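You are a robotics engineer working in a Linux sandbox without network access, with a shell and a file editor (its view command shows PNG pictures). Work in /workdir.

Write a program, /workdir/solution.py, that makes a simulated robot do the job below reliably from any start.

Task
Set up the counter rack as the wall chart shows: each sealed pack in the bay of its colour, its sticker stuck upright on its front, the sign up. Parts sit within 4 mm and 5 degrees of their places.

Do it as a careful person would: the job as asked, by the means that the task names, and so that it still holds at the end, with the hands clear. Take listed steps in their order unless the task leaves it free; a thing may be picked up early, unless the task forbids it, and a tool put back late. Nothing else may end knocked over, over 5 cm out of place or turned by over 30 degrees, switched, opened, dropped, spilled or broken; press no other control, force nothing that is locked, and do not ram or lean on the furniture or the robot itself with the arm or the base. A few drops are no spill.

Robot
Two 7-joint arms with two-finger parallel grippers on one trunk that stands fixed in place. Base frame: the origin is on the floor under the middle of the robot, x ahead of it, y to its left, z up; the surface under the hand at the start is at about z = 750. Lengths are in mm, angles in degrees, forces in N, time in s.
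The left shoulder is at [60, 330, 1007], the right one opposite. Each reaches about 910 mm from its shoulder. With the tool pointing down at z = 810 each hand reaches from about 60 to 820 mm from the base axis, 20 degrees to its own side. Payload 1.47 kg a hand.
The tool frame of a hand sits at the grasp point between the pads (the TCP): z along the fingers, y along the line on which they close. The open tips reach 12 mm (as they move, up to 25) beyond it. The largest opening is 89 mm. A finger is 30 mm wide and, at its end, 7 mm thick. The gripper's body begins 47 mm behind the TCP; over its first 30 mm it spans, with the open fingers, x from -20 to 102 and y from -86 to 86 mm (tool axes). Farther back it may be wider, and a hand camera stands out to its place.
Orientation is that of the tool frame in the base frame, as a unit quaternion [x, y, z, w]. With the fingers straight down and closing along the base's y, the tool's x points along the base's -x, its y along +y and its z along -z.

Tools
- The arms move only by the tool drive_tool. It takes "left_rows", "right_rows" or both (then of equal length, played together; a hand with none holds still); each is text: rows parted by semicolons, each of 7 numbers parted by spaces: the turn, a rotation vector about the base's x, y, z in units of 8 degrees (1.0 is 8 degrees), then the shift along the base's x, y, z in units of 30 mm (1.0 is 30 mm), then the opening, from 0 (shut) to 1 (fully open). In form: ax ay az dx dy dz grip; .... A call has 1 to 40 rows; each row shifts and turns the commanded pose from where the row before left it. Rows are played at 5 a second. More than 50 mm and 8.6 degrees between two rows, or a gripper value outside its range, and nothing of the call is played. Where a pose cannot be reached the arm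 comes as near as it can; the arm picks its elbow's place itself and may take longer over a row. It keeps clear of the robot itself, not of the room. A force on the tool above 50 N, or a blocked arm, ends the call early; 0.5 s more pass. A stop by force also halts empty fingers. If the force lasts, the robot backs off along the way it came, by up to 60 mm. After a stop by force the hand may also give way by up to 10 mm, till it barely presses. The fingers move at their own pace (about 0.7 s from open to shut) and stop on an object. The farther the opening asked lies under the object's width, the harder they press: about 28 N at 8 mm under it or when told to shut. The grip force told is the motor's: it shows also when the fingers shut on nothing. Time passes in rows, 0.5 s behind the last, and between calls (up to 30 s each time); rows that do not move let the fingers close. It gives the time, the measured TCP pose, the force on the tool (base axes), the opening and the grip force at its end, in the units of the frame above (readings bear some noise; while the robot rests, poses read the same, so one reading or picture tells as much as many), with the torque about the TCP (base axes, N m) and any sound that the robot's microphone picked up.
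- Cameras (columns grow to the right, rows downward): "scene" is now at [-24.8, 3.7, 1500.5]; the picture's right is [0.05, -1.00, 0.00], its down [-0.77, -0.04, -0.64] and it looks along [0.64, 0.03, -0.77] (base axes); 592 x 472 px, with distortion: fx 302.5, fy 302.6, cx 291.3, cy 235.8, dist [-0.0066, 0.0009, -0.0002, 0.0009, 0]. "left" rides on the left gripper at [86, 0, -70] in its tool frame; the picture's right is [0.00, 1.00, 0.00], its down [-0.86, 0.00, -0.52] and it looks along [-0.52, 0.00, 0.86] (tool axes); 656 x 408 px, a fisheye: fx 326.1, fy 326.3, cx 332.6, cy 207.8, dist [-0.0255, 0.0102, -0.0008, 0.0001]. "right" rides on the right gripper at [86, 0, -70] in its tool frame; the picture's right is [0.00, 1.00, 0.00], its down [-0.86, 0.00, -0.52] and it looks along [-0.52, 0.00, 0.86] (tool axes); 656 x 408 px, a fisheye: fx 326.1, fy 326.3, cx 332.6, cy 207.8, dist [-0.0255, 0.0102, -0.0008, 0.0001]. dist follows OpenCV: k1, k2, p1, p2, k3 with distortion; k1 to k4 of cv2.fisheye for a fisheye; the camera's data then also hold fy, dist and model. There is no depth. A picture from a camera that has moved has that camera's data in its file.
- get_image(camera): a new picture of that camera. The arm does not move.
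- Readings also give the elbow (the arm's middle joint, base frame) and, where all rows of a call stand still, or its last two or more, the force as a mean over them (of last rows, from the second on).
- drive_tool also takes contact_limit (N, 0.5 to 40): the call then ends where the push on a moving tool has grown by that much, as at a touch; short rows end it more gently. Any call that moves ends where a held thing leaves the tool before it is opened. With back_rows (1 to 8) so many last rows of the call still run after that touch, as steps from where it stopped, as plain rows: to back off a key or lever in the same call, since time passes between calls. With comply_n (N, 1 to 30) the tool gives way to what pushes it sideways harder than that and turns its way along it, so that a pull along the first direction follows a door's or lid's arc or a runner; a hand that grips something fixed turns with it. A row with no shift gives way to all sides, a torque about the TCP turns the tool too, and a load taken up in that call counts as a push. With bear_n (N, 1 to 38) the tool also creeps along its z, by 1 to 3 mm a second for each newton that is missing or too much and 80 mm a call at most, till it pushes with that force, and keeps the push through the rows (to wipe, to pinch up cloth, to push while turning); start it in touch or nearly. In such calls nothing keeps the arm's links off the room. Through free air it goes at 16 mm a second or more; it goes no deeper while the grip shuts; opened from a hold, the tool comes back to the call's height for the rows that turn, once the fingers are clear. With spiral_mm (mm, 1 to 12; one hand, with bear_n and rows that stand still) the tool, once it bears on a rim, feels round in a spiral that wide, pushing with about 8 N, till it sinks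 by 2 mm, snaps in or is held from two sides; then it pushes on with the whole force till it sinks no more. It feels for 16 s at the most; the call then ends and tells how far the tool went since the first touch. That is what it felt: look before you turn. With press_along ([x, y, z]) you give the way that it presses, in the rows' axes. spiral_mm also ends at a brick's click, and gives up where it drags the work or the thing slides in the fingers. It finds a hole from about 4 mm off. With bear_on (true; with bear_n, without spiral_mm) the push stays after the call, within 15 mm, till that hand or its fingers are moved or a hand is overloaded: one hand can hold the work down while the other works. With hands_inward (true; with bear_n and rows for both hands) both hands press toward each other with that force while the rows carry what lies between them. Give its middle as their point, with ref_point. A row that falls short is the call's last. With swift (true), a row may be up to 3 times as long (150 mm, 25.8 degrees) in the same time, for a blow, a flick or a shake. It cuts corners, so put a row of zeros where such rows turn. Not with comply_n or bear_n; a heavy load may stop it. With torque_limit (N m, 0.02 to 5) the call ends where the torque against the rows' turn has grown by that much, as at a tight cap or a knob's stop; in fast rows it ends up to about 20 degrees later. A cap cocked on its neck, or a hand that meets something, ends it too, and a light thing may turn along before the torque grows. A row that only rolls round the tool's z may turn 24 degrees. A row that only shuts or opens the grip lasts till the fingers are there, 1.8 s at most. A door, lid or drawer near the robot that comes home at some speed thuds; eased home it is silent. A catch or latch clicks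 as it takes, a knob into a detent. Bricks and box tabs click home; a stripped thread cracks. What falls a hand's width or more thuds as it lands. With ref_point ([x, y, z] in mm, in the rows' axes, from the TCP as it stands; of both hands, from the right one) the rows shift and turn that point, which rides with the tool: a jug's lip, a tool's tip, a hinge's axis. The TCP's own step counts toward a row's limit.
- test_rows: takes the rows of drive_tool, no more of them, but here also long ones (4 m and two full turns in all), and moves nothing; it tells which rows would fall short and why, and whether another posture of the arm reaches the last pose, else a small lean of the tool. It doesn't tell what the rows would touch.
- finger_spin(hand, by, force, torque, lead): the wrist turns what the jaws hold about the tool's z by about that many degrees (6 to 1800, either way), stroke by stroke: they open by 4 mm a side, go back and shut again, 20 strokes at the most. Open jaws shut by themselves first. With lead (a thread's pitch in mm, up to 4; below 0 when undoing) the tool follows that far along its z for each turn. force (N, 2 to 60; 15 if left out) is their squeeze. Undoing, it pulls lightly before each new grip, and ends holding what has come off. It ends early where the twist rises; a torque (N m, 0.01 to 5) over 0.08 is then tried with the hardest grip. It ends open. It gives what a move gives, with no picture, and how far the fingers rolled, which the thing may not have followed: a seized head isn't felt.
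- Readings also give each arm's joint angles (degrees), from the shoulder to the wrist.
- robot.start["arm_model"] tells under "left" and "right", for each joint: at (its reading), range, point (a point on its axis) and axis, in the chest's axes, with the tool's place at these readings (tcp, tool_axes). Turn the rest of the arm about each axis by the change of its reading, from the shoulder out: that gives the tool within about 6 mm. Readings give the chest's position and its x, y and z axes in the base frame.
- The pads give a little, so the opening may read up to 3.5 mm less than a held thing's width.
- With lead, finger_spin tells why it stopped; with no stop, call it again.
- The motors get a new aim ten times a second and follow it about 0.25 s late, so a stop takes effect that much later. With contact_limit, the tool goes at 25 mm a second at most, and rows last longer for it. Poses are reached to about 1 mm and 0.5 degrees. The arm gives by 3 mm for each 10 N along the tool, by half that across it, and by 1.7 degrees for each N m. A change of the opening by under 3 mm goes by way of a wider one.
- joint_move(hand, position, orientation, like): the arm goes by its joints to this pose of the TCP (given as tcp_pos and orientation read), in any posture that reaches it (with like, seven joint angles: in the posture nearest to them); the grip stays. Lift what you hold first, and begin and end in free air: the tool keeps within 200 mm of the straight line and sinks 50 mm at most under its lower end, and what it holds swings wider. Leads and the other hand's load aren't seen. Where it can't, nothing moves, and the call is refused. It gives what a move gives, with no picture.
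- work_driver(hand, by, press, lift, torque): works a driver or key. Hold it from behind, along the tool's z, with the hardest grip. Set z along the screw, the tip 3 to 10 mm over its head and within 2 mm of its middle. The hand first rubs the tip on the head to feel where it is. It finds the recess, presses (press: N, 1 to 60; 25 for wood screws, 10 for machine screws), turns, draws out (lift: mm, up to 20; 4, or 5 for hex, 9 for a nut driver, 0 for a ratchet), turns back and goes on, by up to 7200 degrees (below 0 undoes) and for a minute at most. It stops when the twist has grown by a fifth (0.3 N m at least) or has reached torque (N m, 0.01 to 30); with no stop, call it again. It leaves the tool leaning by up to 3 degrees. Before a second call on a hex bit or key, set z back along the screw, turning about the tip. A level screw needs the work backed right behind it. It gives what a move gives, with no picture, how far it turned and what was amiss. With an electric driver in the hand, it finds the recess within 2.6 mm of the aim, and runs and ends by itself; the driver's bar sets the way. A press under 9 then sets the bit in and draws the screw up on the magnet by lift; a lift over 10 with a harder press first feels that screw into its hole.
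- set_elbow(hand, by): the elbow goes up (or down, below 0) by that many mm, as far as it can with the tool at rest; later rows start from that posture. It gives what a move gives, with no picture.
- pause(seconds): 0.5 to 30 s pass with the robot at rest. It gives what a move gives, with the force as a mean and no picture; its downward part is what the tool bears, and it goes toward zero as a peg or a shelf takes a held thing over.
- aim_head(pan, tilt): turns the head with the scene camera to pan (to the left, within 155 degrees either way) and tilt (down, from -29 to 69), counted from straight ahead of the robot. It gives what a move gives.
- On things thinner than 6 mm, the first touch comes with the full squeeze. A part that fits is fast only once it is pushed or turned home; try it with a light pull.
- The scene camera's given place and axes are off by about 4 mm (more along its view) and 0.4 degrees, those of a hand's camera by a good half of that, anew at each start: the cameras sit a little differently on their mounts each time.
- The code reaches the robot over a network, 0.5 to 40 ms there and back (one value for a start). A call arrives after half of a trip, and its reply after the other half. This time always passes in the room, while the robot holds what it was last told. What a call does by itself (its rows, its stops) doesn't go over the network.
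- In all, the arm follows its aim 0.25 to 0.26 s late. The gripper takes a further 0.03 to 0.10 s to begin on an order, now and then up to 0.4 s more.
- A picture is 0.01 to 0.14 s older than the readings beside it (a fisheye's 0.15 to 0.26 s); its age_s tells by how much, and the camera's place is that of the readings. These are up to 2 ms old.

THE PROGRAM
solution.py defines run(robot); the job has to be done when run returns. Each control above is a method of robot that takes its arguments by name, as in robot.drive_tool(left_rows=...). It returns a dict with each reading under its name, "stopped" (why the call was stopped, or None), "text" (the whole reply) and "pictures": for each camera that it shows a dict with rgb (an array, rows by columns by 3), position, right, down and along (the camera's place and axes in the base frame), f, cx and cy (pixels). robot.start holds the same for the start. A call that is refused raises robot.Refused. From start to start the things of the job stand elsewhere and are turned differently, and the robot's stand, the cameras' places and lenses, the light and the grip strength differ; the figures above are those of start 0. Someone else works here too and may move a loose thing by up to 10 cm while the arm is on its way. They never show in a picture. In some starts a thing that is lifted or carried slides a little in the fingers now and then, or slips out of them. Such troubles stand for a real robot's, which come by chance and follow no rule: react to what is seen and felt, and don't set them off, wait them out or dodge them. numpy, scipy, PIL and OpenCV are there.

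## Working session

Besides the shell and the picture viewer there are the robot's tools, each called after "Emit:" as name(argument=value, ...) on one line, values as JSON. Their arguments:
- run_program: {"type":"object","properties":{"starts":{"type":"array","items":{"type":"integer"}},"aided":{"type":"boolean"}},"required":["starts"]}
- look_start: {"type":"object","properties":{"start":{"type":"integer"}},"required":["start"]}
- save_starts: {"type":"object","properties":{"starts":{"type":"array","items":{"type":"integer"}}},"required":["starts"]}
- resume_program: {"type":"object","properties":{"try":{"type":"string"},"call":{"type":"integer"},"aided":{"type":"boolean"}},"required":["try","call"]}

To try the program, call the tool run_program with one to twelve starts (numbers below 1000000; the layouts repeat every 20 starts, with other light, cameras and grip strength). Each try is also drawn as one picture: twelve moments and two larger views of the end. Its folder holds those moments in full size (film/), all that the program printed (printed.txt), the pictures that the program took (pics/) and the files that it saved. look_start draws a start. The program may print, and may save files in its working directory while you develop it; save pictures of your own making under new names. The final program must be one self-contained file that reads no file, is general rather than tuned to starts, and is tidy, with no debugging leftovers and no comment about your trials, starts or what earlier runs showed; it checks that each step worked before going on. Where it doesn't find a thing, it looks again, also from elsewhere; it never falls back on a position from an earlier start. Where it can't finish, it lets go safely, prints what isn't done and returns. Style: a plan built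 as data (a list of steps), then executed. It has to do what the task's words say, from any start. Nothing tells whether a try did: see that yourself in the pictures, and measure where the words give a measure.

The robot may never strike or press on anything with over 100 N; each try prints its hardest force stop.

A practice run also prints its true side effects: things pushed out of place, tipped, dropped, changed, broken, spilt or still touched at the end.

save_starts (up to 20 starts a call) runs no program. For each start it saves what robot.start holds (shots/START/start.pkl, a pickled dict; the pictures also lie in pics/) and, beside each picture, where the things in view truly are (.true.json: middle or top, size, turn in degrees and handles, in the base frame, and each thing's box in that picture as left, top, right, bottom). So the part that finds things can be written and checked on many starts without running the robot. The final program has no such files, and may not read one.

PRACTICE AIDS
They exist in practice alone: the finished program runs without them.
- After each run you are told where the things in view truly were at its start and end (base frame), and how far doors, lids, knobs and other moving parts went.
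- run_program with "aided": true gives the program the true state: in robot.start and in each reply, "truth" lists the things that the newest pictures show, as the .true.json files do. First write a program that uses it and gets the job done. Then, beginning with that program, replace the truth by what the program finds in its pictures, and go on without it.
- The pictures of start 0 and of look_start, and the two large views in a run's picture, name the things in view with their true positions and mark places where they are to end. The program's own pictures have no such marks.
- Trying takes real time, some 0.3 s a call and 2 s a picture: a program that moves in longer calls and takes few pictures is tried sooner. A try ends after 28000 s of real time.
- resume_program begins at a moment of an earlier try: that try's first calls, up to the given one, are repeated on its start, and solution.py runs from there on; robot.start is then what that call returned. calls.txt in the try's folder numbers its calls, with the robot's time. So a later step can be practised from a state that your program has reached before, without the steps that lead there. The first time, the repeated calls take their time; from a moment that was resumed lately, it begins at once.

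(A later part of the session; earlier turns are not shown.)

```bash
cd /workdir; cat src/g_stickers.py src/z_run.py
```

```text
# ---------------------------------------------------------------- sticking the stickers on

class Labeller:
    """The right hand peels a sticker off by its free top third, the tab, and lays its foot on the pack.

    The left hand's fingertip pins the foot while the right one lets go, and then dabs the rest down."""
    TAB, FOOT, HANGING = Pose((0, 22 / 3, 0)), (-6, -15.5), 88 / 3

    def __init__(self, cell):
        self.cell, self.right, self.left, self.taken_from = cell, cell.hands["right"], cell.hands["left"], None
        along = turn(Z, -20) @ -Y
        self.pinch = Pose((5, 3.2 + corner_drop(20), 0) - tip_reach(0) * along, axes_from(along, Z))

    def stick(self, sticker):
        cell, right, left = self.cell, self.right, self.left
        face = self.face(sticker)
        paths = {angle: [tab * self.pinch for tab in self.laying(face, angle)] for angle in range(40, 61, 5)}
        angle = min(paths, key=lambda angle: right.arm.posture(paths[angle])[1] + 2 * angle)
        waiting = self.fingertip(face, *self.FOOT, 12) * Pose(-110 * Z)
        cell.go(left, waiting, waiting * Pose(120 * Z), opening=0)
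        if self.fetch(sticker, paths[angle]):
            cell.carry(right, paths[angle][0])
            right.move(paths[angle][0], step=16)
            right.hold = right.pose.inverse() * self.spot(sticker)
            self.lay(self.face(sticker), angle)
            left.move(waiting)
        self.check(sticker)

    # poses

    def face(self, sticker):
        """The sticker's place on its pack."""
        pack = self.cell.packs[sticker.flavour]
        return self.cell.rack.pose * pack.place * Pose(13 * Z)

    def laying(self, face, angle):
        """The tab's poses, at an angle to the face: with the sticker over it, surely touching, and its foot flat."""
        touching = turn(X, angle) @ (0, self.HANGING, 0) - 22 * Y
        return [face * Pose(point, turn(X, angle)) for point in (touching + 12 * Z, touching - 2 * Z, (0, 5.6, 7))]

    @staticmethod
    def fingertip(face, x, y, height):
        """The left tool's pose with the edge of its shut fingertips at that point over the face."""
        along = turn(Z, -15) @ turn(Y, -60) @ -Z
        axes = axes_from(along, np.cross(along, Z))
        return face * Pose((x, y, height) - axes @ (-15, 0, tip_reach(0)), axes)

    # fetching

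    def fetch(self, sticker, onward):
        """Gets the sticker into the right hand, in a posture from which that can follow the onward path.

        Tells whether it has it: a sticker that is neither on its liner nor in the hand may be on its pack already."""
        if self.find_on_liner(sticker):
            self.peel(sticker, onward)
        elif self.right.load is sticker:
            self.cell.go(self.right, onward[0].shifted(HOVER), *onward, opening=0)
        return self.right.load is sticker

    def find_on_liner(self, sticker):
        cell, stand, hand = self.cell, self.cell.stand, self.right
        if not stand.pose:
            raise Trouble("the sticker stand isn't to be seen")
        sticker.on_liner = True
        for along in ((0, 1, -1.1), (0.2, 1, -0.9), (-0.2, 1, -1.3)):
            before = stand.pose
            cell.go(hand, viewpoint((before * stand.liner).p, before.R @ along, 220), opening=40)
            views = [cell.look(hand).without(sticker.solids() if hand.load else [])]
            if cell.track(stand, views) and stand.pose.gap(before)[0] < 40:
                row = [stand.pose * stand.liner * Pose((x, y, 0)) for x in range(-90, 91, 2) for y in (-3, 0, 3)]
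                pose, likeness = sticker.seek(views, row)
                pose, fit = sticker.fit(views, pose, (4, 2, 2, 0, 0, 0))
                if likeness > 0.3 and fit > 0.5:
                    sticker.pose, hand.load = pose, None
                    return True
        sticker.on_liner = False
        return False

    def peel(self, sticker, onward):
        cell, hand = self.cell, self.right
        pinch = sticker.pose * self.TAB * Pose(0.7 * Z, turn(X, 30)) * self.pinch
        peeled = pinch.shifted(sticker.pose.R @ (0, -3, 20))
        cell.go(hand, pinch * Pose(-45 * Z), pinch, pinch.shifted(100 * Z), *onward, opening=20)
        pose, fit = sticker.fit(cell.unblocked([cell.look(hand)], cell.stand), sticker.pose, (2, 2, 2, 0, 0, 0))
        if fit > 0.4 and pose.gap(sticker.pose)[0] < 4 and hand.feel(pinch, step=6):
            hand.grip(0)
        if hand.width > 2.5:
            hand.grip(20)
            raise Trouble(f"the fingers didn't get round the {sticker.name}")
        sticker.on_liner, self.taken_from = False, [peeled, pinch]
        hand.load, hand.hold = sticker, (self.TAB * Pose(1.2 * Y) * self.pinch).inverse()
        hand.move(peeled, step=3)

    def put_back(self):
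        """Lays the held sticker back on its liner."""
        hand = self.right
        self.cell.go(hand, self.taken_from[0].shifted(HOVER), *self.taken_from, opening=0)
        hand.feel(*self.taken_from)
        hand.load = None
        hand.grip(20)

    # sticking

    def look(self):
        """Notes where the rack stands. Gives the left hand's view, raised or lowered till the rack rests on the table."""
        cell, view = self.cell, self.cell.look(self.left)
        cell.track_rack([view])
        pose, _ = cell.rack.fit(cell.unblocked([view], cell.rack), cell.rack.pose, (8, 8, 1.5, 0, 0, 5), reaches=(3, 2, 2))
        lift = (TABLE - pose.p[2]) * Z
        cell.put(cell.rack, pose.shifted(lift))
        view.pose = view.pose.shifted(lift)
        return view

    def spot(self, sticker):
        """The sticker's pose in the fingers, or else on its pack. If need be, the left hand looks again from further off."""
        held = self.right.load is sticker
        for again in (False, True):
            if again:
                self.left.move(self.left.aim.shifted(25 * self.face(sticker).z))
            views = [self.look()]
            near = sticker.pose if held else self.face(sticker)
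            slides = grid(range(-12, 13, 2), range(-12, 13, 2), range(-24, 25, 4))
            pose, likeness = sticker.seek(views, [near * flat(x, y, 0, angle) for x, y, angle in slides])
            pose, fit = sticker.fit(views, pose, (4, 4, 3 if held else 0, 0, 0, 30), reaches=(6, 5, 4, 3, 2))
            if held and fit < 0.95:  # it may hang twisted
                pose, fit = sticker.fit(views, pose, (4, 4, 3, 0, 4, 30), reaches=(6, 5, 4, 3, 2))
            if likeness > 0.2 and fit > 0.5:
                return pose
        raise Trouble(f"the {sticker.name} isn't seen {'in the fingers' if held else 'on its pack'}")

    def lay(self, face, angle):
        right, left = self.right, self.left
        right.move(*[tab * (right.hold * self.TAB).inverse() for tab in self.laying(face, angle)], step=3)
        left.move(self.fingertip(face, *self.FOOT, 12) * Pose(-20 * Z))
        left.move(self.fingertip(face, *self.FOOT, 12), self.fingertip(face, *self.FOOT, 3), step=4)
        left.press(-face.z, bear_on=True)
        right.aim, right.load = right.pose, None
        right.grip(8)
        right.move(right.aim.shifted(6 * face.y + face.z), right.aim.shifted(22 * face.y + face.z), step=2.5)
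        right.back_off(60)
        left.aim = left.pose
        for y in (0, 15):
            left.move(left.aim.shifted(4 * face.z), self.fingertip(face, -2, y, 4), step=5)
            left.press(-face.z)
        left.move(left.aim.shifted(12 * face.z))

    def check(self, sticker):
        """A sticker that is stuck can't be set again, so one that sits off its place is only told."""
        gap = self.spot(sticker).gap(self.face(sticker))
        if any(gap > TOLERANCE):
            print(f"The {sticker.name} sits {gap[0]:.0f} mm and {gap[1]:.0f} degrees off its place.")


# ---------------------------------------------------------------- the job

Step = namedtuple("Step", "title action arguments")
TRIES = 5


class Job:
    def __init__(self, robot):
        self.troubles = (Trouble, robot.Refused)
        self.cell = Cell(robot)
        self.fitter, self.labeller = Fitter(self.cell), Labeller(self.cell)

    def plan(self):
        """The chart's steps in its order. Of the packs, whichever can be grasped comes next."""
        install, stick = self.fitter.install, self.labeller.stick
        return [Step("find the rack and the parts", self.cell.survey, ()),
                *[Step(f"seat the {nth} pack", install, (pack_ways,)) for nth in ("first", "second", "third", "last")],
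                *[Step(f"stick on the {sticker.name}", stick, (sticker,)) for sticker in self.cell.stickers.values()],
                Step("stand the left post", install, (post_ways, -SOCKET_ALONG)),
                Step("stand the right post", install, (post_ways, SOCKET_ALONG)),
                Step("put up the sign", install, (sign_ways,))]

    def clear_hands(self):
        """Lays down a held part and takes both hands out of the way."""
        for hand in self.cell.hands.values():
            hand.aim = hand.pose
            if type(hand.load) not in HANDLING and hand.pose.p[2] < TABLE + 200:
                hand.drive(hand.aim * Pose(-40 * Z), step=8)
        for hand in self.cell.hands.values():
            if type(hand.load) in HANDLING:
                self.fitter.put_down(hand)
        for hand in sorted(self.cell.hands.values(), key=lambda hand: -hand.pose.p[2]):
            self.cell.park(hand)

    def let_go_of_all(self):
        if type(self.labeller.right.load) is Sticker:
            self.labeller.put_back()
        self.clear_hands()

    def carry_out(self, step, afresh=True):
        """Tells whether the step got done. With `afresh`, each new try begins with clear hands and a new survey."""
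        for attempt in range(TRIES):
            try:
                if attempt and afresh:
                    self.clear_hands()
                    self.cell.survey()
                step.action(*step.arguments)
                return True
            except self.troubles as trouble:
                print(f"{step.title}: {trouble}")
        return False


def run(robot):
    job = Job(robot)
    steps = job.plan()
    while steps and job.carry_out(steps[0]):
        steps.pop(0)
    last = Step("take the hands clear", job.let_go_of_all, ())
    if not job.carry_out(last, afresh=False):
        steps.append(last)
    for step in steps:
        print(f"Not done: {step.title}")
```

```bash
cd /workdir; cat src/a_base.py src/b_hand.py
```

```text
"""Sets up the counter rack as the wall chart shows: the packs in their bays, a sticker on each, the posts, the sign.

The hand cameras find each thing by its colours, then fit a model of it to its edges. The job is a list of steps (see
`Job.plan`); each step checks its own result, and one that goes wrong is begun anew after a fresh look over the table.
"""
import copy
import itertools
from collections import Counter, namedtuple
from contextlib import suppress
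from functools import cached_property

import cv2
import numpy as np
from scipy import ndimage
from scipy.spatial import ConvexHull
from scipy.spatial.transform import Rotation

# ---------------------------------------------------------------- geometry (mm, degrees)

X, Y, Z = np.eye(3)
TABLE = 750.0


def unit(v):
    v = np.asarray(v, float)
    return v / np.linalg.norm(v)


def turn(axis, degrees):
    return Rotation.from_rotvec(unit(axis) * np.radians(degrees)).as_matrix()


def rotvec(matrix):
    return Rotation.from_matrix(matrix).as_rotvec(degrees=True)


def axes_from(z, y):
    """The right-handed axes with this z, and with a y as near to the given one as can be."""
    z = unit(z)
    y = unit(y - z * (np.asarray(y) @ z))
    return np.column_stack([np.cross(y, z), y, z])


class Pose:
    """A place and a set of axes. `a * b` chains two poses; `a(points)` carries points out of a's frame."""

    def __init__(self, p=(0, 0, 0), R=np.eye(3)):
        self.p, self.R = np.array(p, float), np.array(R, float)

    def __mul__(self, other):
        return Pose(self(other.p), self.R @ other.R)

    def __call__(self, points):
        return np.asarray(points, float) @ self.R.T + self.p

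    def inverse(self):
        return Pose(-self.R.T @ self.p, self.R.T)

    def shifted(self, by):
        return Pose(self.p + by, self.R)

    def nudged(self, by):
        """Shifted by by[:3] and turned by the rotation vector by[3:], both in its own axes."""
        return self * Pose(by[:3], Rotation.from_rotvec(by[3:], degrees=True).as_matrix())

    def toward(self, other, share):
        """That share of the straight way to another pose."""
        spin = Rotation.from_rotvec(share * rotvec(other.R @ self.R.T), degrees=True)
        return Pose(self.p + share * (other.p - self.p), spin.as_matrix() @ self.R)

    def gap(self, other):
        """Distance and angle to another pose."""
        return np.linalg.norm(self.p - other.p), np.linalg.norm(rotvec(self.R.T @ other.R))

    x = property(lambda self: self.R[:, 0])
    y = property(lambda self: self.R[:, 1])
    z = property(lambda self: self.R[:, 2])
    is_level = property(lambda self: self.R[2, 2] > 0.9999)


HALF_TURN = Pose(R=turn(Z, 180))


def flat(x, y, z, yaw):
    return Pose((x, y, z), turn(Z, yaw))


def grid(xs, ys, zs):
    return np.stack(np.meshgrid(xs, ys, zs), -1).reshape(-1, 3).astype(float)


def between(poses, step, swing):
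    """The poses on the straight ways from each of these to the next, at most `step` and `swing` apart."""
    way = []
    for start, end in zip(poses, poses[1:]):
        count = int(np.ceil(max(1, *np.divide(start.gap(end), (step, swing))) - 1e-6))
        way += [start.toward(end, k / count) for k in range(1, count + 1)]
    return way


def thinned(path, most):
    """At most so many of the poses, evenly spread, with the first and the last."""
    return [path[k] for k in np.linspace(0, len(path) - 1, min(most, len(path))).round().astype(int)]


# ---------------------------------------------------------------- cameras

GREY = 128.0


def tint_of(rgb):
    """Brightness, red against green, and yellow against blue, on a log scale: a shadow changes only the first."""
    level = np.log((np.asarray(rgb, np.float32) + 10) / (GREY + 10))
    return np.stack([level.mean(-1), level[..., 0] - level[..., 1], level[..., :2].mean(-1) - level[..., 2]], -1)


class View:
    """A picture with its lens and its camera's pose (x right, y down, z along the view).

    Its colours are scaled so that the table's colour, as this camera shows it, becomes a neutral grey."""

    def __init__(self, picture, mount_error=Pose(), table_colour=GREY):
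        u, _, vt = np.linalg.svd(np.column_stack([picture[k] for k in ("right", "down", "along")]))
        self.pose = Pose(picture["position"], u @ vt) * mount_error
        self.rgb = (picture["rgb"] * (GREY / np.asarray(table_colour))).astype(np.float32)
        self.focal = np.array([picture["f"], picture.get("fy", picture["f"])])
        self.centre = np.array([picture["cx"], picture["cy"]])
        self.dist = np.asarray(picture.get("dist", np.zeros(5)), float)
        self.fisheye = picture.get("model") == "fisheye"
        rows, columns = np.indices(self.rgb.shape[:2])
        off_centre = np.hypot(columns - self.centre[0], rows - self.centre[1]) / self.focal[0]
        self.clear = (off_centre < (1.04 if self.fisheye else np.inf)).astype(np.uint8)

    @cached_property
    def tint(self):
        return tint_of(cv2.GaussianBlur(self.rgb, (0, 0), 1.0))

    def _bend(self, angle):
        return np.polyval([*self.dist[3::-1], 1], angle * angle)

    def project(self, points):
        q = (np.asarray(points, float) - self.pose.p) @ self.pose.R
        if self.fisheye:
            radius = np.hypot(q[..., 0], q[..., 1]) + 1e-9
            angle = np.arctan2(radius, q[..., 2])
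            xy = q[..., :2] * (angle * self._bend(angle) / radius)[..., None]
        else:
            xy = q[..., :2] / np.maximum(q[..., 2:], 1e-3)
            r2 = np.minimum((xy * xy).sum(-1, keepdims=True), 4)
            xy = xy * (1 + r2 * (self.dist[0] + r2 * self.dist[1]))
        return self.centre + self.focal * xy

    def sample(self, image, pixels, mode=cv2.INTER_LINEAR):
        pixels = np.asarray(pixels, np.float32)
        shape = pixels.shape[:-1]
        sheet = pixels.reshape(-1, shape[-1], 2)
        return cv2.remap(image, sheet, None, mode).reshape(shape + image.shape[2:])

    def sees(self, pixels):
        return self.sample(self.clear, pixels, cv2.INTER_NEAREST) > 0

    def without(self, solids):
        """This view with all that these solids cover blanked out."""
        view = copy.copy(self)
        view.clear = self.clear.copy()
        for solid in solids:
            points = solid.skin(10)
            ahead = points - self.pose.p
            points = points[ahead @ self.pose.z > 0.35 * np.linalg.norm(ahead, axis=1)]
            if len(points) > 2:
                outline = cv2.convexHull(np.round(self.project(points)).astype(np.int32))
                cv2.polylines(cv2.fillConvexPoly(view.clear, outline, 0), [outline], True, 0, 3)
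        return view

    def table_colour(self):
        """The table is the bluest thing that covers much of the work area."""
        pixels = self.project(grid(np.arange(450, 760, 8), np.arange(-450, 260, 8), TABLE))
        colours = self.sample(self.rgb, pixels)[self.sees(pixels)]
        colours = colours[colours.min(1) > 0.5 * np.median(colours)]
        blueness = colours[:, 2] / colours[:, :2].mean(1)
        low, high = np.percentile(blueness, (45, 85))
        return np.median(colours[(blueness >= low) & (blueness <= high)], axis=0)


# ---------------------------------------------------------------- fitting models to edges

class Edges:
    """Short straight pieces of a model's edges, each with the colour step expected across it."""

    def __init__(self, lines, piece=10.0):
        """lines: (start, end, direction to the outside, colour step from the outside to the inside)."""
        rows = []
        for start, end, outward, step in lines:
            start, end = np.asarray(start, float), np.asarray(end, float)
            count = max(1, round(np.linalg.norm(end - start) / piece))
            half = (end - start) / (2 * count)
            rows += [(start + (2 * i + 1) * half, half, unit(outward), unit(step)) for i in range(count)]
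        self.middle, self.half, self.outward, self.step = (np.array(c) for c in zip(*rows))


def match_edges(view, pose, edges, reach, weakest):
    """Seeks each piece up to `reach` pixels to either side. Gives its pixel, its normal, and if it was seen and found."""
    along = np.linspace(-0.8, 0.8, 5)[:, None]
    pixels = view.project(pose(edges.middle[:, None] + edges.half[:, None] * along))
    normal = (pixels[:, -1] - pixels[:, 0]) @ [[0, 1], [-1, 0]]
    normal /= np.linalg.norm(normal, axis=1, keepdims=True) + 1e-9
    outward = view.project(pose(edges.middle + edges.outward)) - pixels[:, 2]
    normal *= np.where((normal * outward).sum(1) < 0, -1, 1)[:, None]
    offsets = np.arange(-reach - 2, reach + 2.1, 0.5)
    strips = pixels[:, :, None] + normal[:, None, None] * offsets[:, None]
    profile = np.einsum("npoc,nc->no", view.sample(view.rgb, strips), edges.step) / len(along)
    slope = -2 * ndimage.gaussian_filter1d(profile, 1.6, axis=1, order=1, mode="nearest")
    clear = ndimage.minimum_filter1d(view.sees(strips).all(1), 9, axis=1)
    peak = (slope >= np.roll(slope, 1, 1)) & (slope >= np.roll(slope, -1, 1)) & clear & (abs(offsets) <= reach)
    score = np.where(peak, slope, 0) / (1 + (offsets / reach) ** 2)
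    best = np.clip(score.argmax(1), 1, len(offsets) - 2)
    before, top, after = (slope[np.arange(len(best)), best + k] for k in (-1, 0, 1))
    shift = offsets[best] + 0.25 * np.clip((after - before) / (2 * top - before - after + 1e-9), -1, 1)
    found = (score.max(1) > 0) & (top > weakest)
    return pixels[:, 2] + normal * shift[:, None], normal, clear[:, len(offsets) // 2], found


def at_least_usual(shown):
    """How much each pose shows, for taking means: a pose gains nothing by showing more or less than the others."""
    return np.maximum(shown, np.median(shown, axis=0))


def edge_support(view, poses, edges, depth):
    """For each pose, how well the colours `depth` mm to both sides of the edges show the expected steps, from -1 to 1."""
    points = np.stack([edges.middle - depth * edges.outward, edges.middle + depth * edges.outward])
    pixels = view.project(np.array([pose(points) for pose in poses]))
    colours = view.sample(view.rgb, pixels)
    steps = np.tanh(np.einsum("pnc,nc->pn", colours[:, 0] - colours[:, 1], edges.step) / 20)
    seen = view.sees(pixels).all(1)
    return (steps * seen).sum(1) / (at_least_usual(seen.sum(1)) + 1)


def fit_edges(views, edges_for, pose, freedom, reaches=(8, 5, 3, 2), weakest=2.5, roughness=0.0):
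    """Moves `pose` till the model's edges lie on the pictures'.

    edges_for(view, pose) gives the edges that this view can show; freedom is how far the pose may be
    off along and about each of its own axes. Reaches and misses count in pixels or, where that is more,
    in the model's roughness (mm). Gives the pose and the share of seen pieces that agree."""
    freedom = np.asarray(freedom, float)
    free = np.flatnonzero(freedom)
    change = np.zeros(6)
    for reach in reaches:
        now = pose.nudged(change)
        matches, seen = [], 0
        for view in views:
            edges = edges_for(view, now)
            grain = max(1, roughness * view.focal[0] / np.median(np.linalg.norm(now(edges.middle) - view.pose.p, axis=1)))
            pixel, normal, visible, found = match_edges(view, now, edges, round(reach * grain), weakest)
            matches.append((view, edges.middle[found], pixel[found], normal[found] / grain))
            seen += (visible | found).sum()

        def misses(by):
            moved = pose.nudged(by)
            return np.concatenate([((v.project(moved(m)) - px) * n).sum(1) for v, m, px, n in matches])

        if len(misses(change)) < 4:
            return now, 0.0
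        slopes = np.column_stack([(misses(change + 0.1 * np.eye(6)[k]) - misses(change)) / 0.1 for k in free])
        for width in (reach, reach / 2, reach / 4, reach / 4):
            miss = misses(change)
            weighted = slopes.T / (1 + (miss / width) ** 2)
            prior = 1 / freedom[free] ** 2
            change[free] -= np.linalg.solve(weighted @ slopes + np.diag(prior), weighted @ miss + prior * change[free])
    return pose.nudged(change), (abs(misses(change)) < 1.2).sum() / max(seen, 8)


# ---------------------------------------------------------------- solids and the room between them

class Box:
    def __init__(self, pose, low, high):
        self.pose = pose * Pose(np.add(low, high) / 2)
        self.half = np.abs(np.subtract(high, low)) / 2

    def carried(self, pose):
        return Box(pose * self.pose, -self.half, self.half)

    def distance(self, points):
        """How far points lie outside (above 0) or inside (below 0)."""
        beyond = np.abs((points - self.pose.p) @ self.pose.R) - self.half
        return np.linalg.norm(np.maximum(beyond, 0), axis=-1) + np.minimum(beyond.max(-1), 0)

    def skin(self, spacing):
        """Points all over its faces."""
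        steps = [np.linspace(-h, h, int(np.ceil(2 * h / spacing)) + 1) for h in self.half]
        points = grid(*steps)
        return self.pose(points[(np.abs(points) > self.half - 1e-6).any(1)])

    def outline(self, eye, step):
        """The lines of its outline as seen from the eye, for `Edges`."""
        eye, axes, lines = self.pose.inverse()(eye), np.eye(3), []
        for along in range(3):
            for first, second in ((1, 1), (1, -1), (-1, 1), (-1, -1)):
                normals = first * axes[along - 1], second * axes[along - 2]
                facing = [eye @ normal > self.half @ abs(normal) for normal in normals]
                if facing[0] != facing[1]:
                    middle, reach = self.half * sum(normals), (self.half[along] - 2) * axes[along]
                    lines.append((self.pose(middle - reach), self.pose(middle + reach), self.pose.R @ sum(normals), step))
        return lines


class Drum:
    """An upright cylinder that stands on the origin of its pose."""

    def __init__(self, pose, radius, height):
        self.pose, self.radius, self.height = pose, radius, height

    def carried(self, pose):
        return Drum(pose * self.pose, self.radius, self.height)

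    def distance(self, points):
        points = points - self.pose.p
        beyond = np.stack([np.hypot(points[:, 0], points[:, 1]) - self.radius, points[:, 2] - self.height], -1)
        return np.linalg.norm(np.maximum(beyond, 0), axis=-1) + np.minimum(beyond.max(-1), 0)

    def skin(self, spacing):
        return self.pose(np.vstack([ring(self.radius, z, int(7 * self.radius / spacing)) for z in (0, self.height)]))


def ring(radius, z, count):
    angles = np.linspace(0, 2 * np.pi, count, endpoint=False)
    return np.column_stack([radius * np.cos(angles), radius * np.sin(angles), np.full(count, z)])


def rod(start, end, width, depth):
    """A box from start to end; its width lies as near to x as can be."""
    span = np.subtract(end, start)
    return Box(Pose(start, axes_from(span, X)), (-depth / 2, -width / 2, 0), (depth / 2, width / 2, np.linalg.norm(span)))


def room(points, solids):
    """The least distance from the points to the solids."""
    return min((solid.distance(points).min() for solid in solids), default=np.inf)


# ---------------------------------------------------------------- the hand's shape

MOUNT = Pose((85.5, 0, -70), axes_from((-0.5167, 0, 0.8562), (-0.8562, 0, -0.5167)))
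FULL_OPENING = 89.0
DARKER = (-1, -1, -1)


def tip_reach(opening):
    """How far the fingertips stand beyond the TCP; they swing on links of 55 mm."""
    return np.sqrt(55 ** 2 - (35.5 - (FULL_OPENING - opening) / 2) ** 2) - 30


def finger_solids(opening):
    y, z = opening / 2, tip_reach(opening)
    return [Box(Pose(), (-15, side * y, z - back), (15, side * (y + thick), z - short))
            for side in (1, -1) for short, back, thick in ((0, 11, 7), (11, 42, 12))]


def body_solids(opening):
    """All of the hand but the fingers: knuckles, palm, camera and wrist."""
    y, z = opening / 2, tip_reach(opening)
    wide, back = np.interp(opening, (0, 64, 89), (55, 74, 82)), np.interp(opening, (0, 64, 89), (42, 56, 67))
    knuckles = [rod((0, side * (y + 10), z - 40), (0, side * wide, 3 - back), 18, 17) for side in (1, -1)]
    return knuckles + [Box(Pose(), (-9, -wide, -back - 10), (9, wide, -back)), Box(Pose(), (-24, -49, -150), (32, 49, -47)),
                       Box(Pose(), (-55, -20, -120), (-24, 20, -80)), Box(MOUNT, (-13, -13, -22), (13, 13, 6)),
                       rod((32, 0, -122), (80, 0, -88), 12, 12), Box(Pose(), (-42, -45, -260), (42, 45, -150))]


def hand_solids(opening):
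    return finger_solids(opening) + body_solids(opening)


def skin_of(solids, spacing=12):
    return np.vstack([solid.skin(spacing) for solid in solids])


def loaded_skin(opening, load, hold):
    """Points all over the hand and what it holds, in the tool's frame."""
    return np.vstack([skin_of(hand_solids(opening), 25), hold(skin_of(load.shape))])


def leaning_grasp(tip, toward, lean, width):
    """The tool with its fingertips at `tip`, leaning from the vertical toward a direction, its camera on the upper side."""
    z = turn(np.cross(Z, toward), lean) @ -Z
    return Pose(tip - tip_reach(width) * z, axes_from(z, np.cross(Z, toward)))


def viewpoint(target, along, distance):
    """The tool's pose from which its camera looks along a direction at the target, from under the fingers."""
    along = unit(along)
    return Pose(target - distance * along, axes_from(along, Z)) * MOUNT.inverse()


def finger_edges(opening):
    y, z = opening / 2, tip_reach(opening)
    lines = []
    for side in (np.array([1, 1, 1]), np.array([1, -1, 1])):
        lines += [(side * (-15, y + 0.15, z - 24), side * (-15, y + 0.15, z - 4), -side * Y, DARKER),
                  (side * (-11, y + 1, z), side * (11, y + 1, z), -side * Y, DARKER),
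                  (side * (15, y + 3, z - 2.3), side * (15, y + 6, z - 2.3), Z, DARKER),
                  (side * (15, y + 7.1, z - 14), side * (15, y + 7.1, z - 3), side * Y, DARKER),
                  (side * (15, y + 8, z - 36), side * (15, y + 8, z - 21), side * Y, DARKER)]
    return Edges(lines, 3.5)


def mount_error_from(picture, opening):
    """Where the camera truly sits against its given place, judged by the fingers' outline; and how well that fits."""
    view = View(picture)
    view.pose, view.rgb = Pose(), 30 * np.log(view.rgb + 25)
    edges = finger_edges(opening)
    tool, quality = fit_edges([view], lambda *_: edges, MOUNT.inverse(), (5, 5, 5, 0, 0, 0), (14, 10, 5, 3, 2))
    return MOUNT.inverse() * tool.inverse(), quality
```

```bash
cd /workdir; cat src/c_things.py
```

```text
# ---------------------------------------------------------------- finding things by their colours

TABLE_TOP, WOOD, NAVY = (120, 120, 120), (98, 71, 40), (38, 49, 52)
LINER, WHITE = (141, 137, 97), (158, 155, 133)
BRIGHTER = (1, 1, 1)


def colour_step(outside, inside):
    """The step between two colours, less the part of it that a shadow on the outside would make as well."""
    return np.subtract(inside, outside) * 0.15 + inside - unit(outside) * (unit(outside) @ inside)


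class Pattern:
    """Groups of points on and around a thing, each group with the colour expected there. The first is the thing's own."""

    def __init__(self, *groups):
        self.points = np.vstack([points for points, _ in groups])
        index = np.concatenate([[k] * len(points) for k, (points, _) in enumerate(groups)])
        self.tint = tint_of([colour for _, colour in groups])[index]
        self.spread = (0.35, 0.06, 0.11) + np.abs(self.tint) * (0, 0.12, 0.15)
        self.shares = np.eye(len(groups))[index] / np.bincount(index)

    def likeness(self, views, points):
        """From 0 to 1, for each set of its points in the base frame. What no view shows counts as poor."""
        alike, shown = 0.05, 0.15
        for view in views:
            pixels = view.project(points)
            seen = view.sees(pixels)
            miss = view.sample(view.tint, pixels) - self.tint
            weight = seen * self.shares.sum(1) + 1e-9
            miss[..., 0] -= np.clip(np.average(miss[..., 0], -1, weight), -0.8, 0.5)[..., None]
            alike = alike + (np.exp(-0.5 * ((miss / self.spread) ** 2).sum(-1)) * seen) @ self.shares
            shown = shown + seen @ self.shares
        return np.exp(np.log(alike / shown).mean(-1))

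    def stands_out(self, view, points):
        """For each set of its points, how much more of the thing's own colour shows on the thing than around it."""
        pixels = view.project(points)
        seen = view.sees(pixels)
        miss = (view.sample(view.tint, pixels) - self.tint[0]) / self.spread[0] * (0.4, 0.8, 0.6)
        alike = (np.exp(-0.5 * (miss ** 2).sum(-1)) * seen) @ self.shares / (at_least_usual(seen @ self.shares) + 0.05)
        return alike[:, 0] - alike[:, 1:].mean(1)

    def rate(self, views, places, lie):
        """The likeness at each place (x, y, yaw) on the table."""
        scores, points = [], lie(self.points)
        for batch in np.array_split(places, len(places) // 4000 + 1):
            xy = (batch[:, :1] + 1j * batch[:, 1:2]) + np.exp(1j * np.radians(batch[:, 2:])) * (points @ (1, 1j, 0))
            scores.append(self.likeness(views, np.stack(np.broadcast_arrays(xy.real, xy.imag, TABLE + points[:, 2]), -1)))
        return np.concatenate(scores)

    def search(self, views, area, lie, spacing, yaws):
        """The likeliest poses within the area (low x, low y, high x, high y), best first, each with its likeness.

        `lie` is the thing's pose over its place on the table."""
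        key = lie(self.points[0])
        spots = grid(np.arange(area[0], area[2], spacing), np.arange(area[1], area[3], spacing), TABLE + key[2])
        miss = np.full(len(spots), np.inf)
        for view in views:
            pixels = view.project(spots[:, None])
            tints = view.sample(view.tint, pixels)[:, 0]
            off = np.linalg.norm((tints - self.tint[0]) / self.spread[0] * (0.6, 1, 1), axis=1)
            miss = np.where(view.sees(pixels)[:, 0], np.minimum(miss, off), miss)
        spots = spots[np.argsort(miss)[:min(1200, max(1, (miss < 1.8).sum()))]]
        places = np.vstack([(spots - turn(Z, yaw) @ key) * (1, 1, 0) + (0, 0, yaw) for yaw in yaws])
        scores, found = self.rate(views, places, lie), []
        for _ in range(8):
            place = places[scores.argmax()]
            scores[np.linalg.norm(places[:, :2] - place[:2], axis=1) < 6 * spacing] = 0
            for size in (4, 4, 2, 2, 1, 1):
                around = place + size * grid(*[(0, -1, 1)] * 3) * (1, 1, 0.7)
                rated = self.rate(views, around, lie)
                place = around[rated.argmax()]
            found.append((rated.max(), flat(*place[:2], TABLE, place[2]) * lie))
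        return sorted(found, key=lambda item: -item[0])


def border(x, y, z, count):
    """Points around a rectangle; x and y are its two bounds each."""
    return np.vstack([grid(np.linspace(*x, count[0] + 2)[1:-1], y, z), grid(x, np.linspace(*y, count[1] + 2)[1:-1], z)])


def rectangle(frame, x, y, step):
    """The lines around a rectangle in the xy plane of the frame, for `Edges`."""
    lines = [((x[0] + 2, y[k], 0), (x[1] - 2, y[k], 0), side * Y) for k, side in enumerate((-1, 1))]
    lines += [((x[k], y[0] + 2, 0), (x[k], y[1] - 2, 0), side * X) for k, side in enumerate((-1, 1))]
    return [(frame(start), frame(end), frame.R @ outward, step) for start, end, outward in lines]


def circle(centre, radius, count, step):
    """The lines around a level circle, for `Edges`."""
    return [(centre + point - np.cross(point, Z) * 3 / count, centre + point + np.cross(point, Z) * 3 / count, point, step)
            for point in ring(radius, 0, count)]


# ---------------------------------------------------------------- the things of the job

WORK_AREA = (270, -640, 860, 640)
DOWN = axes_from(-Z, Y)

# A flavour's colour in print, its biscuits' colour, and the colour step into the top of a biscuit.
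Flavour = namedtuple("Flavour", "name ink filling hue")
FLAVOURS = (Flavour("tart", (70, 43, 25), (58, 51, 42), (-1, -0.4, 1.1)),
            Flavour("pillow", (146, 118, 32), (96, 83, 53), (1, 0.5, -1.4)),
            Flavour("berry", (147, 76, 81), (114, 69, 71), (1, -1.3, 0.3)),
            Flavour("matcha", (60, 92, 36), (88, 116, 55), (-0.5, 1.3, -0.8)))


def both_ways(axis, *angles):
    return [turn(axis, side * angle) for angle in angles for side in (1, -1)]


class Thing:
    """Something that stands or lies on the table. Subclasses give its shape, colour pattern and edges."""
    spacing, yaws = 5, range(0, 360, 10)
    least_likeness, least_fit, piece, roughness, weakest = 0.42, 0.5, 10.0, 0.6, 2.5
    lengthwise = (0,)  # shifts from which its ends are sought
    draggable = None  # the fingertips' pose on it while it is dragged
    play = None  # along and about which of its axes it can be seen to slide in the fingers
    tilts = ()  # how it may lean on something once it has fallen
    pose, place, fallen = None, None, False  # its pose is in the base frame; its place, once it sits there, in the rack's

    def solids(self):
        return [solid.carried(self.pose) for solid in self.shape] if self.pose else []

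    def cover(self):
        """The solids that hide what lies behind it."""
        return self.solids()

    def lie(self, tilt=np.eye(3)):
        """Its pose over its place on the table, when it is tilted so."""
        return Pose(-(skin_of(self.shape, 1000) @ tilt[2]).min() * Z, tilt)

    def laid_flat(self, pose):
        return flat(*pose.p[:2], TABLE, np.degrees(np.arctan2(pose.x[1] - pose.y[0], pose.x[0] + pose.y[1]))) * self.lie()

    def edges(self, view, pose):
        return Edges(self.lines(pose.inverse()(view.pose.p)), self.piece)

    def fit(self, views, pose, freedom=None, **options):
        """The pose near the given one that suits the edges in the views, and how well it does."""
        if freedom is None:
            freedom = (8, 8, 0, 0, 0, 5) if pose.is_level else (8, 8, 5, 5, 5, 5)
        return fit_edges(views, self.edges, pose, freedom, weakest=self.weakest, roughness=self.roughness, **options)

    def shown(self, views):
        """The share of it that the best of the views would show."""
        return max(view.sees(view.project(self.pose(self.pattern.points))).mean() for view in views)

    def likeness(self, views, pose):
        return self.pattern.likeness(views, pose(self.pattern.points)[None])[0]

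    def judge(self, views, pose):
        """The pose near the given one that suits the views best, and its merit: 0 where they don't show it, else up to 1."""
        leaned, (pose, fit) = not pose.is_level, self.confirm(views, pose)
        if leaned and max(pose.gap(self.laid_flat(pose))) < 4.5:
            pose, fit = self.confirm(views, self.laid_flat(pose))
        merit = fit * self.likeness(views, pose)
        return pose, merit if fit > self.least_fit and merit > 0.2 else 0

    def sightings(self, views, area, tilt=np.eye(3)):
        """The poses within the area that look like such a thing, the likeliest first, each with its merit."""
        for likeness, pose in self.pattern.search(views, area, self.lie(tilt), self.spacing, self.yaws):
            if likeness > self.least_likeness:
                yield self.judge(views, pose)

    def confirm(self, views, pose):
        fits = [self.fit(views, pose * Pose(shift * X)) for shift in self.lengthwise]
        return max(fits, key=lambda found: round(found[1] * self.likeness(views, found[0]), 2))


class Rack(Thing):
    """x runs along it to the right, y to its back. The backrest's frame has y up the slope and z out of it."""
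    name, spacing, yaws, piece, lengthwise = "rack", 10, range(-150, -29, 6), 7.0, (0, -11, 11)
    backrest = Pose((0, 21.2, 91.3), turn(X, 60))
    fascia = Pose((0, -55.6, 22), turn(X, 90))
    bay_middles = (-120, -40, 40, 120)
    shape = [Box(Pose(), (-164, -59, 0), (164, 59, 12)), Box(backrest, (-164, -89, -5), (164, 0, 0)),
             Box(backrest, (-164, -89, 0), (164, -61, 35)), Box(Pose(), (-164, -56, 0), (164, -50, 31))]
    pattern = Pattern((backrest(grid((0, -80, 80, -156, 156), (-10, -30, -50), 0)), WOOD),
                      (grid(np.linspace(-156, 156, 12), -47, 38), WOOD),
                      (np.vstack([backrest(grid((-174, 174), (-10, -30, -50), 0)),
                                  grid(np.linspace(-150, 150, 6), -72, 0)]), TABLE_TOP))

    def __init__(self):
        self.bays = {}

    def read_bays(self, views):
        """The middle of the bay of each flavour's colour; nothing where the colours can't be told apart."""
        misses = np.zeros((4, 4))
        for bay, middle in enumerate(self.bay_middles):
            points = (self.pose * self.backrest)(grid(middle + np.array([-12, 0, 12]), (-42, -30, -18), 0))
            for index, flavour in enumerate(FLAVOURS):
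                misses[index, bay] = -Pattern((points, flavour.ink)).likeness(views, points[None])[0]
        bays = {flavour: self.bay_middles[bay] for flavour, bay in zip(FLAVOURS, misses.argmin(1))}
        return bays if len(set(bays.values())) == 4 else {}

    def lines(self, eye):
        wood = colour_step(TABLE_TOP, WOOD)
        lines = [line for line in Box(self.backrest, (-163.4, -50, -4.5), (163.4, 0, 0)).outline(eye, wood)
                 if line[2] @ self.backrest.y > -0.1 and line[2][0] * eye[0] < 170]
        if eye[1] < -60:
            lines.append(((-160, -59.3, 3.4), (160, -59.3, 3.4), -Y - Z, wood))
        elif eye[1] < 0.18 * eye[2] - 61:
            lines.append(((-160, -59, 12), (160, -59, 12), -Y, wood))
        for flavour, middle in self.bays.items():
            step = colour_step(WOOD, flavour.ink) if flavour.name != "tart" else (-1, -1, -0.5)
            lines += rectangle(self.backrest, (middle - 22, middle + 22), (-54.5, -4.5), step)
            if eye[1] < -54.5 - 0.3 * eye[2]:
                lines += rectangle(self.fascia, (middle - 30, middle + 30), (-8.4, 8.4), step)
        return lines

    def seat(self, flavour):
        """The place of a pack that sits in its bay."""
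        return self.backrest * Pose((self.bays[flavour], -27.8, 13))


class Pack(Thing):
    """y runs to its sealed end, z out of its front."""
    yaws, least_fit, roughness, weakest = range(0, 360, 12), 0.4, 0.9, 1.2
    tilts = both_ways(X, 14, 30) + both_ways(Y, 16, 34)
    shape = [Box(Pose(), (-28, -57, -13), (28, 34, 13)), Box(Pose(), (-28, 34, -6), (28, 57, 6))]
    draggable, play, seal = Pose((0, -15, 13), DOWN), (0, 1, 1, 1, 0, 0), 45.5

    def __init__(self, flavour):
        self.flavour, self.name = flavour, f"{flavour.name} pack"
        if flavour.name == "tart":
            biscuits, filling = [(4.9, 4.1, 12.2), (-4.9, -34.5, 12.2)], ring(10, 0, 12)
            self.tops = [line for centre in biscuits for line in circle(centre, 15.2, 24, flavour.hue)]
        elif flavour.name == "pillow":
            biscuits, filling = grid((-17, 0, 17), np.arange(-46, 19, 16), 8), ring(3, 0, 2)
            self.tops = [line for centre in biscuits for line in rectangle(Pose(centre), (-7, 7), (-6.8, 6.8), flavour.hue)]
        else:
            biscuits, filling = grid((-13, 13), (-39.6, -13.6, 12.4), 9.2), ring(7, 0, 4)
            self.tops = [line for centre in biscuits for line in circle(centre, 11.5, 12, flavour.hue)]
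        self.pattern = Pattern((np.vstack([centre + filling for centre in biscuits]), flavour.filling),
                               (border((-34, 34), (-62, 33), 0, (4, 6)), TABLE_TOP))

    def cover(self):
        return [Box(self.pose, (-25, -53, -11), (25, 24, 11))] if self.pose else []

    def lines(self, eye):
        return self.tops

    def seal_contrast(self, views, pose):
        """How much more yellow than the film on both sides of it the seal's line is; a little where that isn't seen."""
        contrasts = [0.007]
        for view in views:
            pixels = view.project(pose(grid(np.linspace(-22, 22, 12), self.seal + np.arange(-8, 9), 1)).reshape(17, 12, 3))
            level, seen = view.sample(view.tint, pixels)[..., 2], view.sees(pixels).all(0)
            if seen.sum() > 5:
                ridge = level[4:-4] - np.maximum(level[:-8], level[8:])
                contrasts += [np.clip(ridge[:, seen], -0.03, 0.1).mean(1).max()] * 3
        return np.mean(contrasts)

    def confirm(self, views, pose):
        both = [self.fit(views, at) for at in (pose, pose * flat(0, -29, 0, 180))]
        return max(both, key=lambda found: self.seal_contrast(views, found[0]))


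class Post(Thing):
    """x runs along it."""
    name, yaws, lengthwise, play = "post", range(0, 180, 4), (0, -10, 10), (0, 0, 1, 0, 1, 0)
    tilts = both_ways(Y, 8, 17, 27, 38)
    shape, draggable = [Box(Pose(), (-85, -7, -7), (85, 7, 7))], Pose(7 * Z, axes_from(-Z, X))
    pattern = Pattern((grid((0, *np.linspace(-78, 78, 14)), 0, 4), WOOD),
                      (grid(np.linspace(-70, 70, 8), (-19, 19), 0), TABLE_TOP), (grid((-95, 95), (-3, 3), 0), TABLE_TOP))

    def lines(self, eye):
        step = colour_step(TABLE_TOP, WOOD)
        sides = [line for line in Box(Pose(), (-80, -7, -7), (80, 7, 7)).outline(eye, step) if not line[2][0]]
        facing, ends = Z if abs(eye[2]) > abs(eye[1]) else Y, []
        for side in (1, -1):
            corners = [side * x * X + depth * facing for x, half in ((85, 4.5), (80.5, 7)) for depth in (half, -half)]
            corner = max(corners, key=lambda point: side * (point - eye)[0] / abs((point - eye) @ facing))
            ends += [(corner - 4 * np.cross(X, facing), corner + 4 * np.cross(X, facing), side * X, step)] * 4
        return sides + ends


class Sign(Thing):
    """x runs along it, z up."""
    name, spacing, yaws, tilts = "sign", 7, range(0, 180, 4), both_ways(Y, 9, 19)
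    lengthwise, play = (0, -10, 10, -20, 20), (1, 0, 1, 0, 1, 0)
    shape = [Box(Pose(), (-131.5, -11.5, -26), (131.5, 11.5, 26))]
    pattern = Pattern((grid((0, *np.linspace(-124, 124, 14)), (0, -7, 7), 26), NAVY),
                      (border((-150, 150), (-40, 40), 0, (8, 2)), TABLE_TOP))

    def lines(self, eye):
        outline = self.shape[0].outline(eye, (-1, -0.6, -0.5))
        return outline + [line for line in outline if line[2][0]] * 2


class ToppledSign(Sign):
    """The sign on its side: x runs along its print, y to its top, z out of its face."""
    shape, tilts = [Box(Pose(), (-131.5, -26, -11.5), (131.5, 26, 11.5))], Sign.tilts + both_ways(X, 25)
    pattern = Pattern((grid((0, *np.linspace(-124, 124, 14)), (-18, 18), 11.5), NAVY),
                      (border((-150, 150), (-52, 52), 0, (8, 2)), TABLE_TOP))

    def confirm(self, views, pose):
        """Its top is told by the gap between the print's two words, which lies left of the middle."""
        pose, fit = super().confirm(views, pose)
        along = np.arange(-14, 15)
        brightness = 1e-6 * along
        for view in views:
            pixels = view.project(pose(grid(along, range(-8, 9, 2), 11.5)).reshape(-1, len(along), 3))
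            brightness += view.sample(view.tint, pixels)[..., 0].mean(0) * view.sees(pixels).all()
        return pose if along[ndimage.uniform_filter1d(brightness, 5).argmin()] < 0 else pose * HALF_TURN, fit


class Stand(Thing):
    """Its origin lies under the middle of the row of stickers, which lie in the xy plane of the liner's frame."""
    name, spacing, yaws = "sticker stand", 6, range(-170, -9, 5)
    liner = Pose(55 * Z, turn(X, 60))
    shape = [Box(liner, (-102, -46, -6), (102, 6, 0)), Box(Pose(), (-102, -29, 0), (102, 29, 12))]
    pattern = Pattern((liner(grid((0, *np.linspace(-94, 94, 12)), (-30, -38), 0)), LINER),
                      (liner(grid((-98, -50, 0, 50, 98), (-15, 0), 0)), LINER),
                      (liner(grid((-112, 112), (-35, -20, -5), 0)), TABLE_TOP))

    def lines(self, eye):
        bottom, _, *sides = rectangle(self.liner, (-101.5, 101.5), (-44, 6), colour_step(TABLE_TOP, LINER))
        return [(*bottom[:3], BRIGHTER)] + sides * 2


class Sticker(Thing):
    """x runs to the right of its print, y up, z out of its face."""
    shape, piece = [Box(Pose(), (-20, -22, -1), (20, 22, 1))], 3.0

    def __init__(self, flavour):
        self.flavour, self.name, self.on_liner = flavour, f"{flavour.name} sticker", True
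        self.pattern = Pattern((grid(np.linspace(-16, 16, 5), (0, 3), 0), flavour.ink),
                               (grid(np.linspace(-14, 14, 5), (-7, -16.5), 0), WHITE))

    def lines(self, eye):
        lines = rectangle(Pose(), (-17.6, 17.6), (-18.6, -4.8), np.subtract(WHITE, self.flavour.ink))
        if self.on_liner:
            lines += rectangle(Pose(), (-20, 20), (-22, 22), np.subtract(self.flavour.ink, LINER))
        return lines

    def seek(self, views, poses):
        """The likeliest of the poses, and its likeness."""
        scores = self.pattern.likeness(views, np.array([pose(self.pattern.points) for pose in poses]))
        return poses[scores.argmax()], scores.max()


class Bowl(Thing):
    """Its colour is so much like the table's that it is sought by its rim."""
    name, rim = "bowl", circle(68 * Z, 75, 36, np.subtract(WHITE, TABLE_TOP))
    shape = [Drum(Pose(), 76, 68)]
    pattern = Pattern((np.vstack([(0, 0, 68), ring(40, 68, 8), ring(68, 68, 20)]), WHITE), (ring(90, 68, 20), TABLE_TOP))

    def lines(self, eye):
        return self.rim

    def sightings(self, views, area):
        poses = [Pose(spot) for spot in grid(np.arange(area[0], area[2], 8), np.arange(area[1], area[3], 8), TABLE)]
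        support = sum(edge_support(view, poses, Edges(self.rim, 20), 7) for view in views)
        return (self.judge(views, poses[k]) for k in np.argsort(-support)[:6])
```

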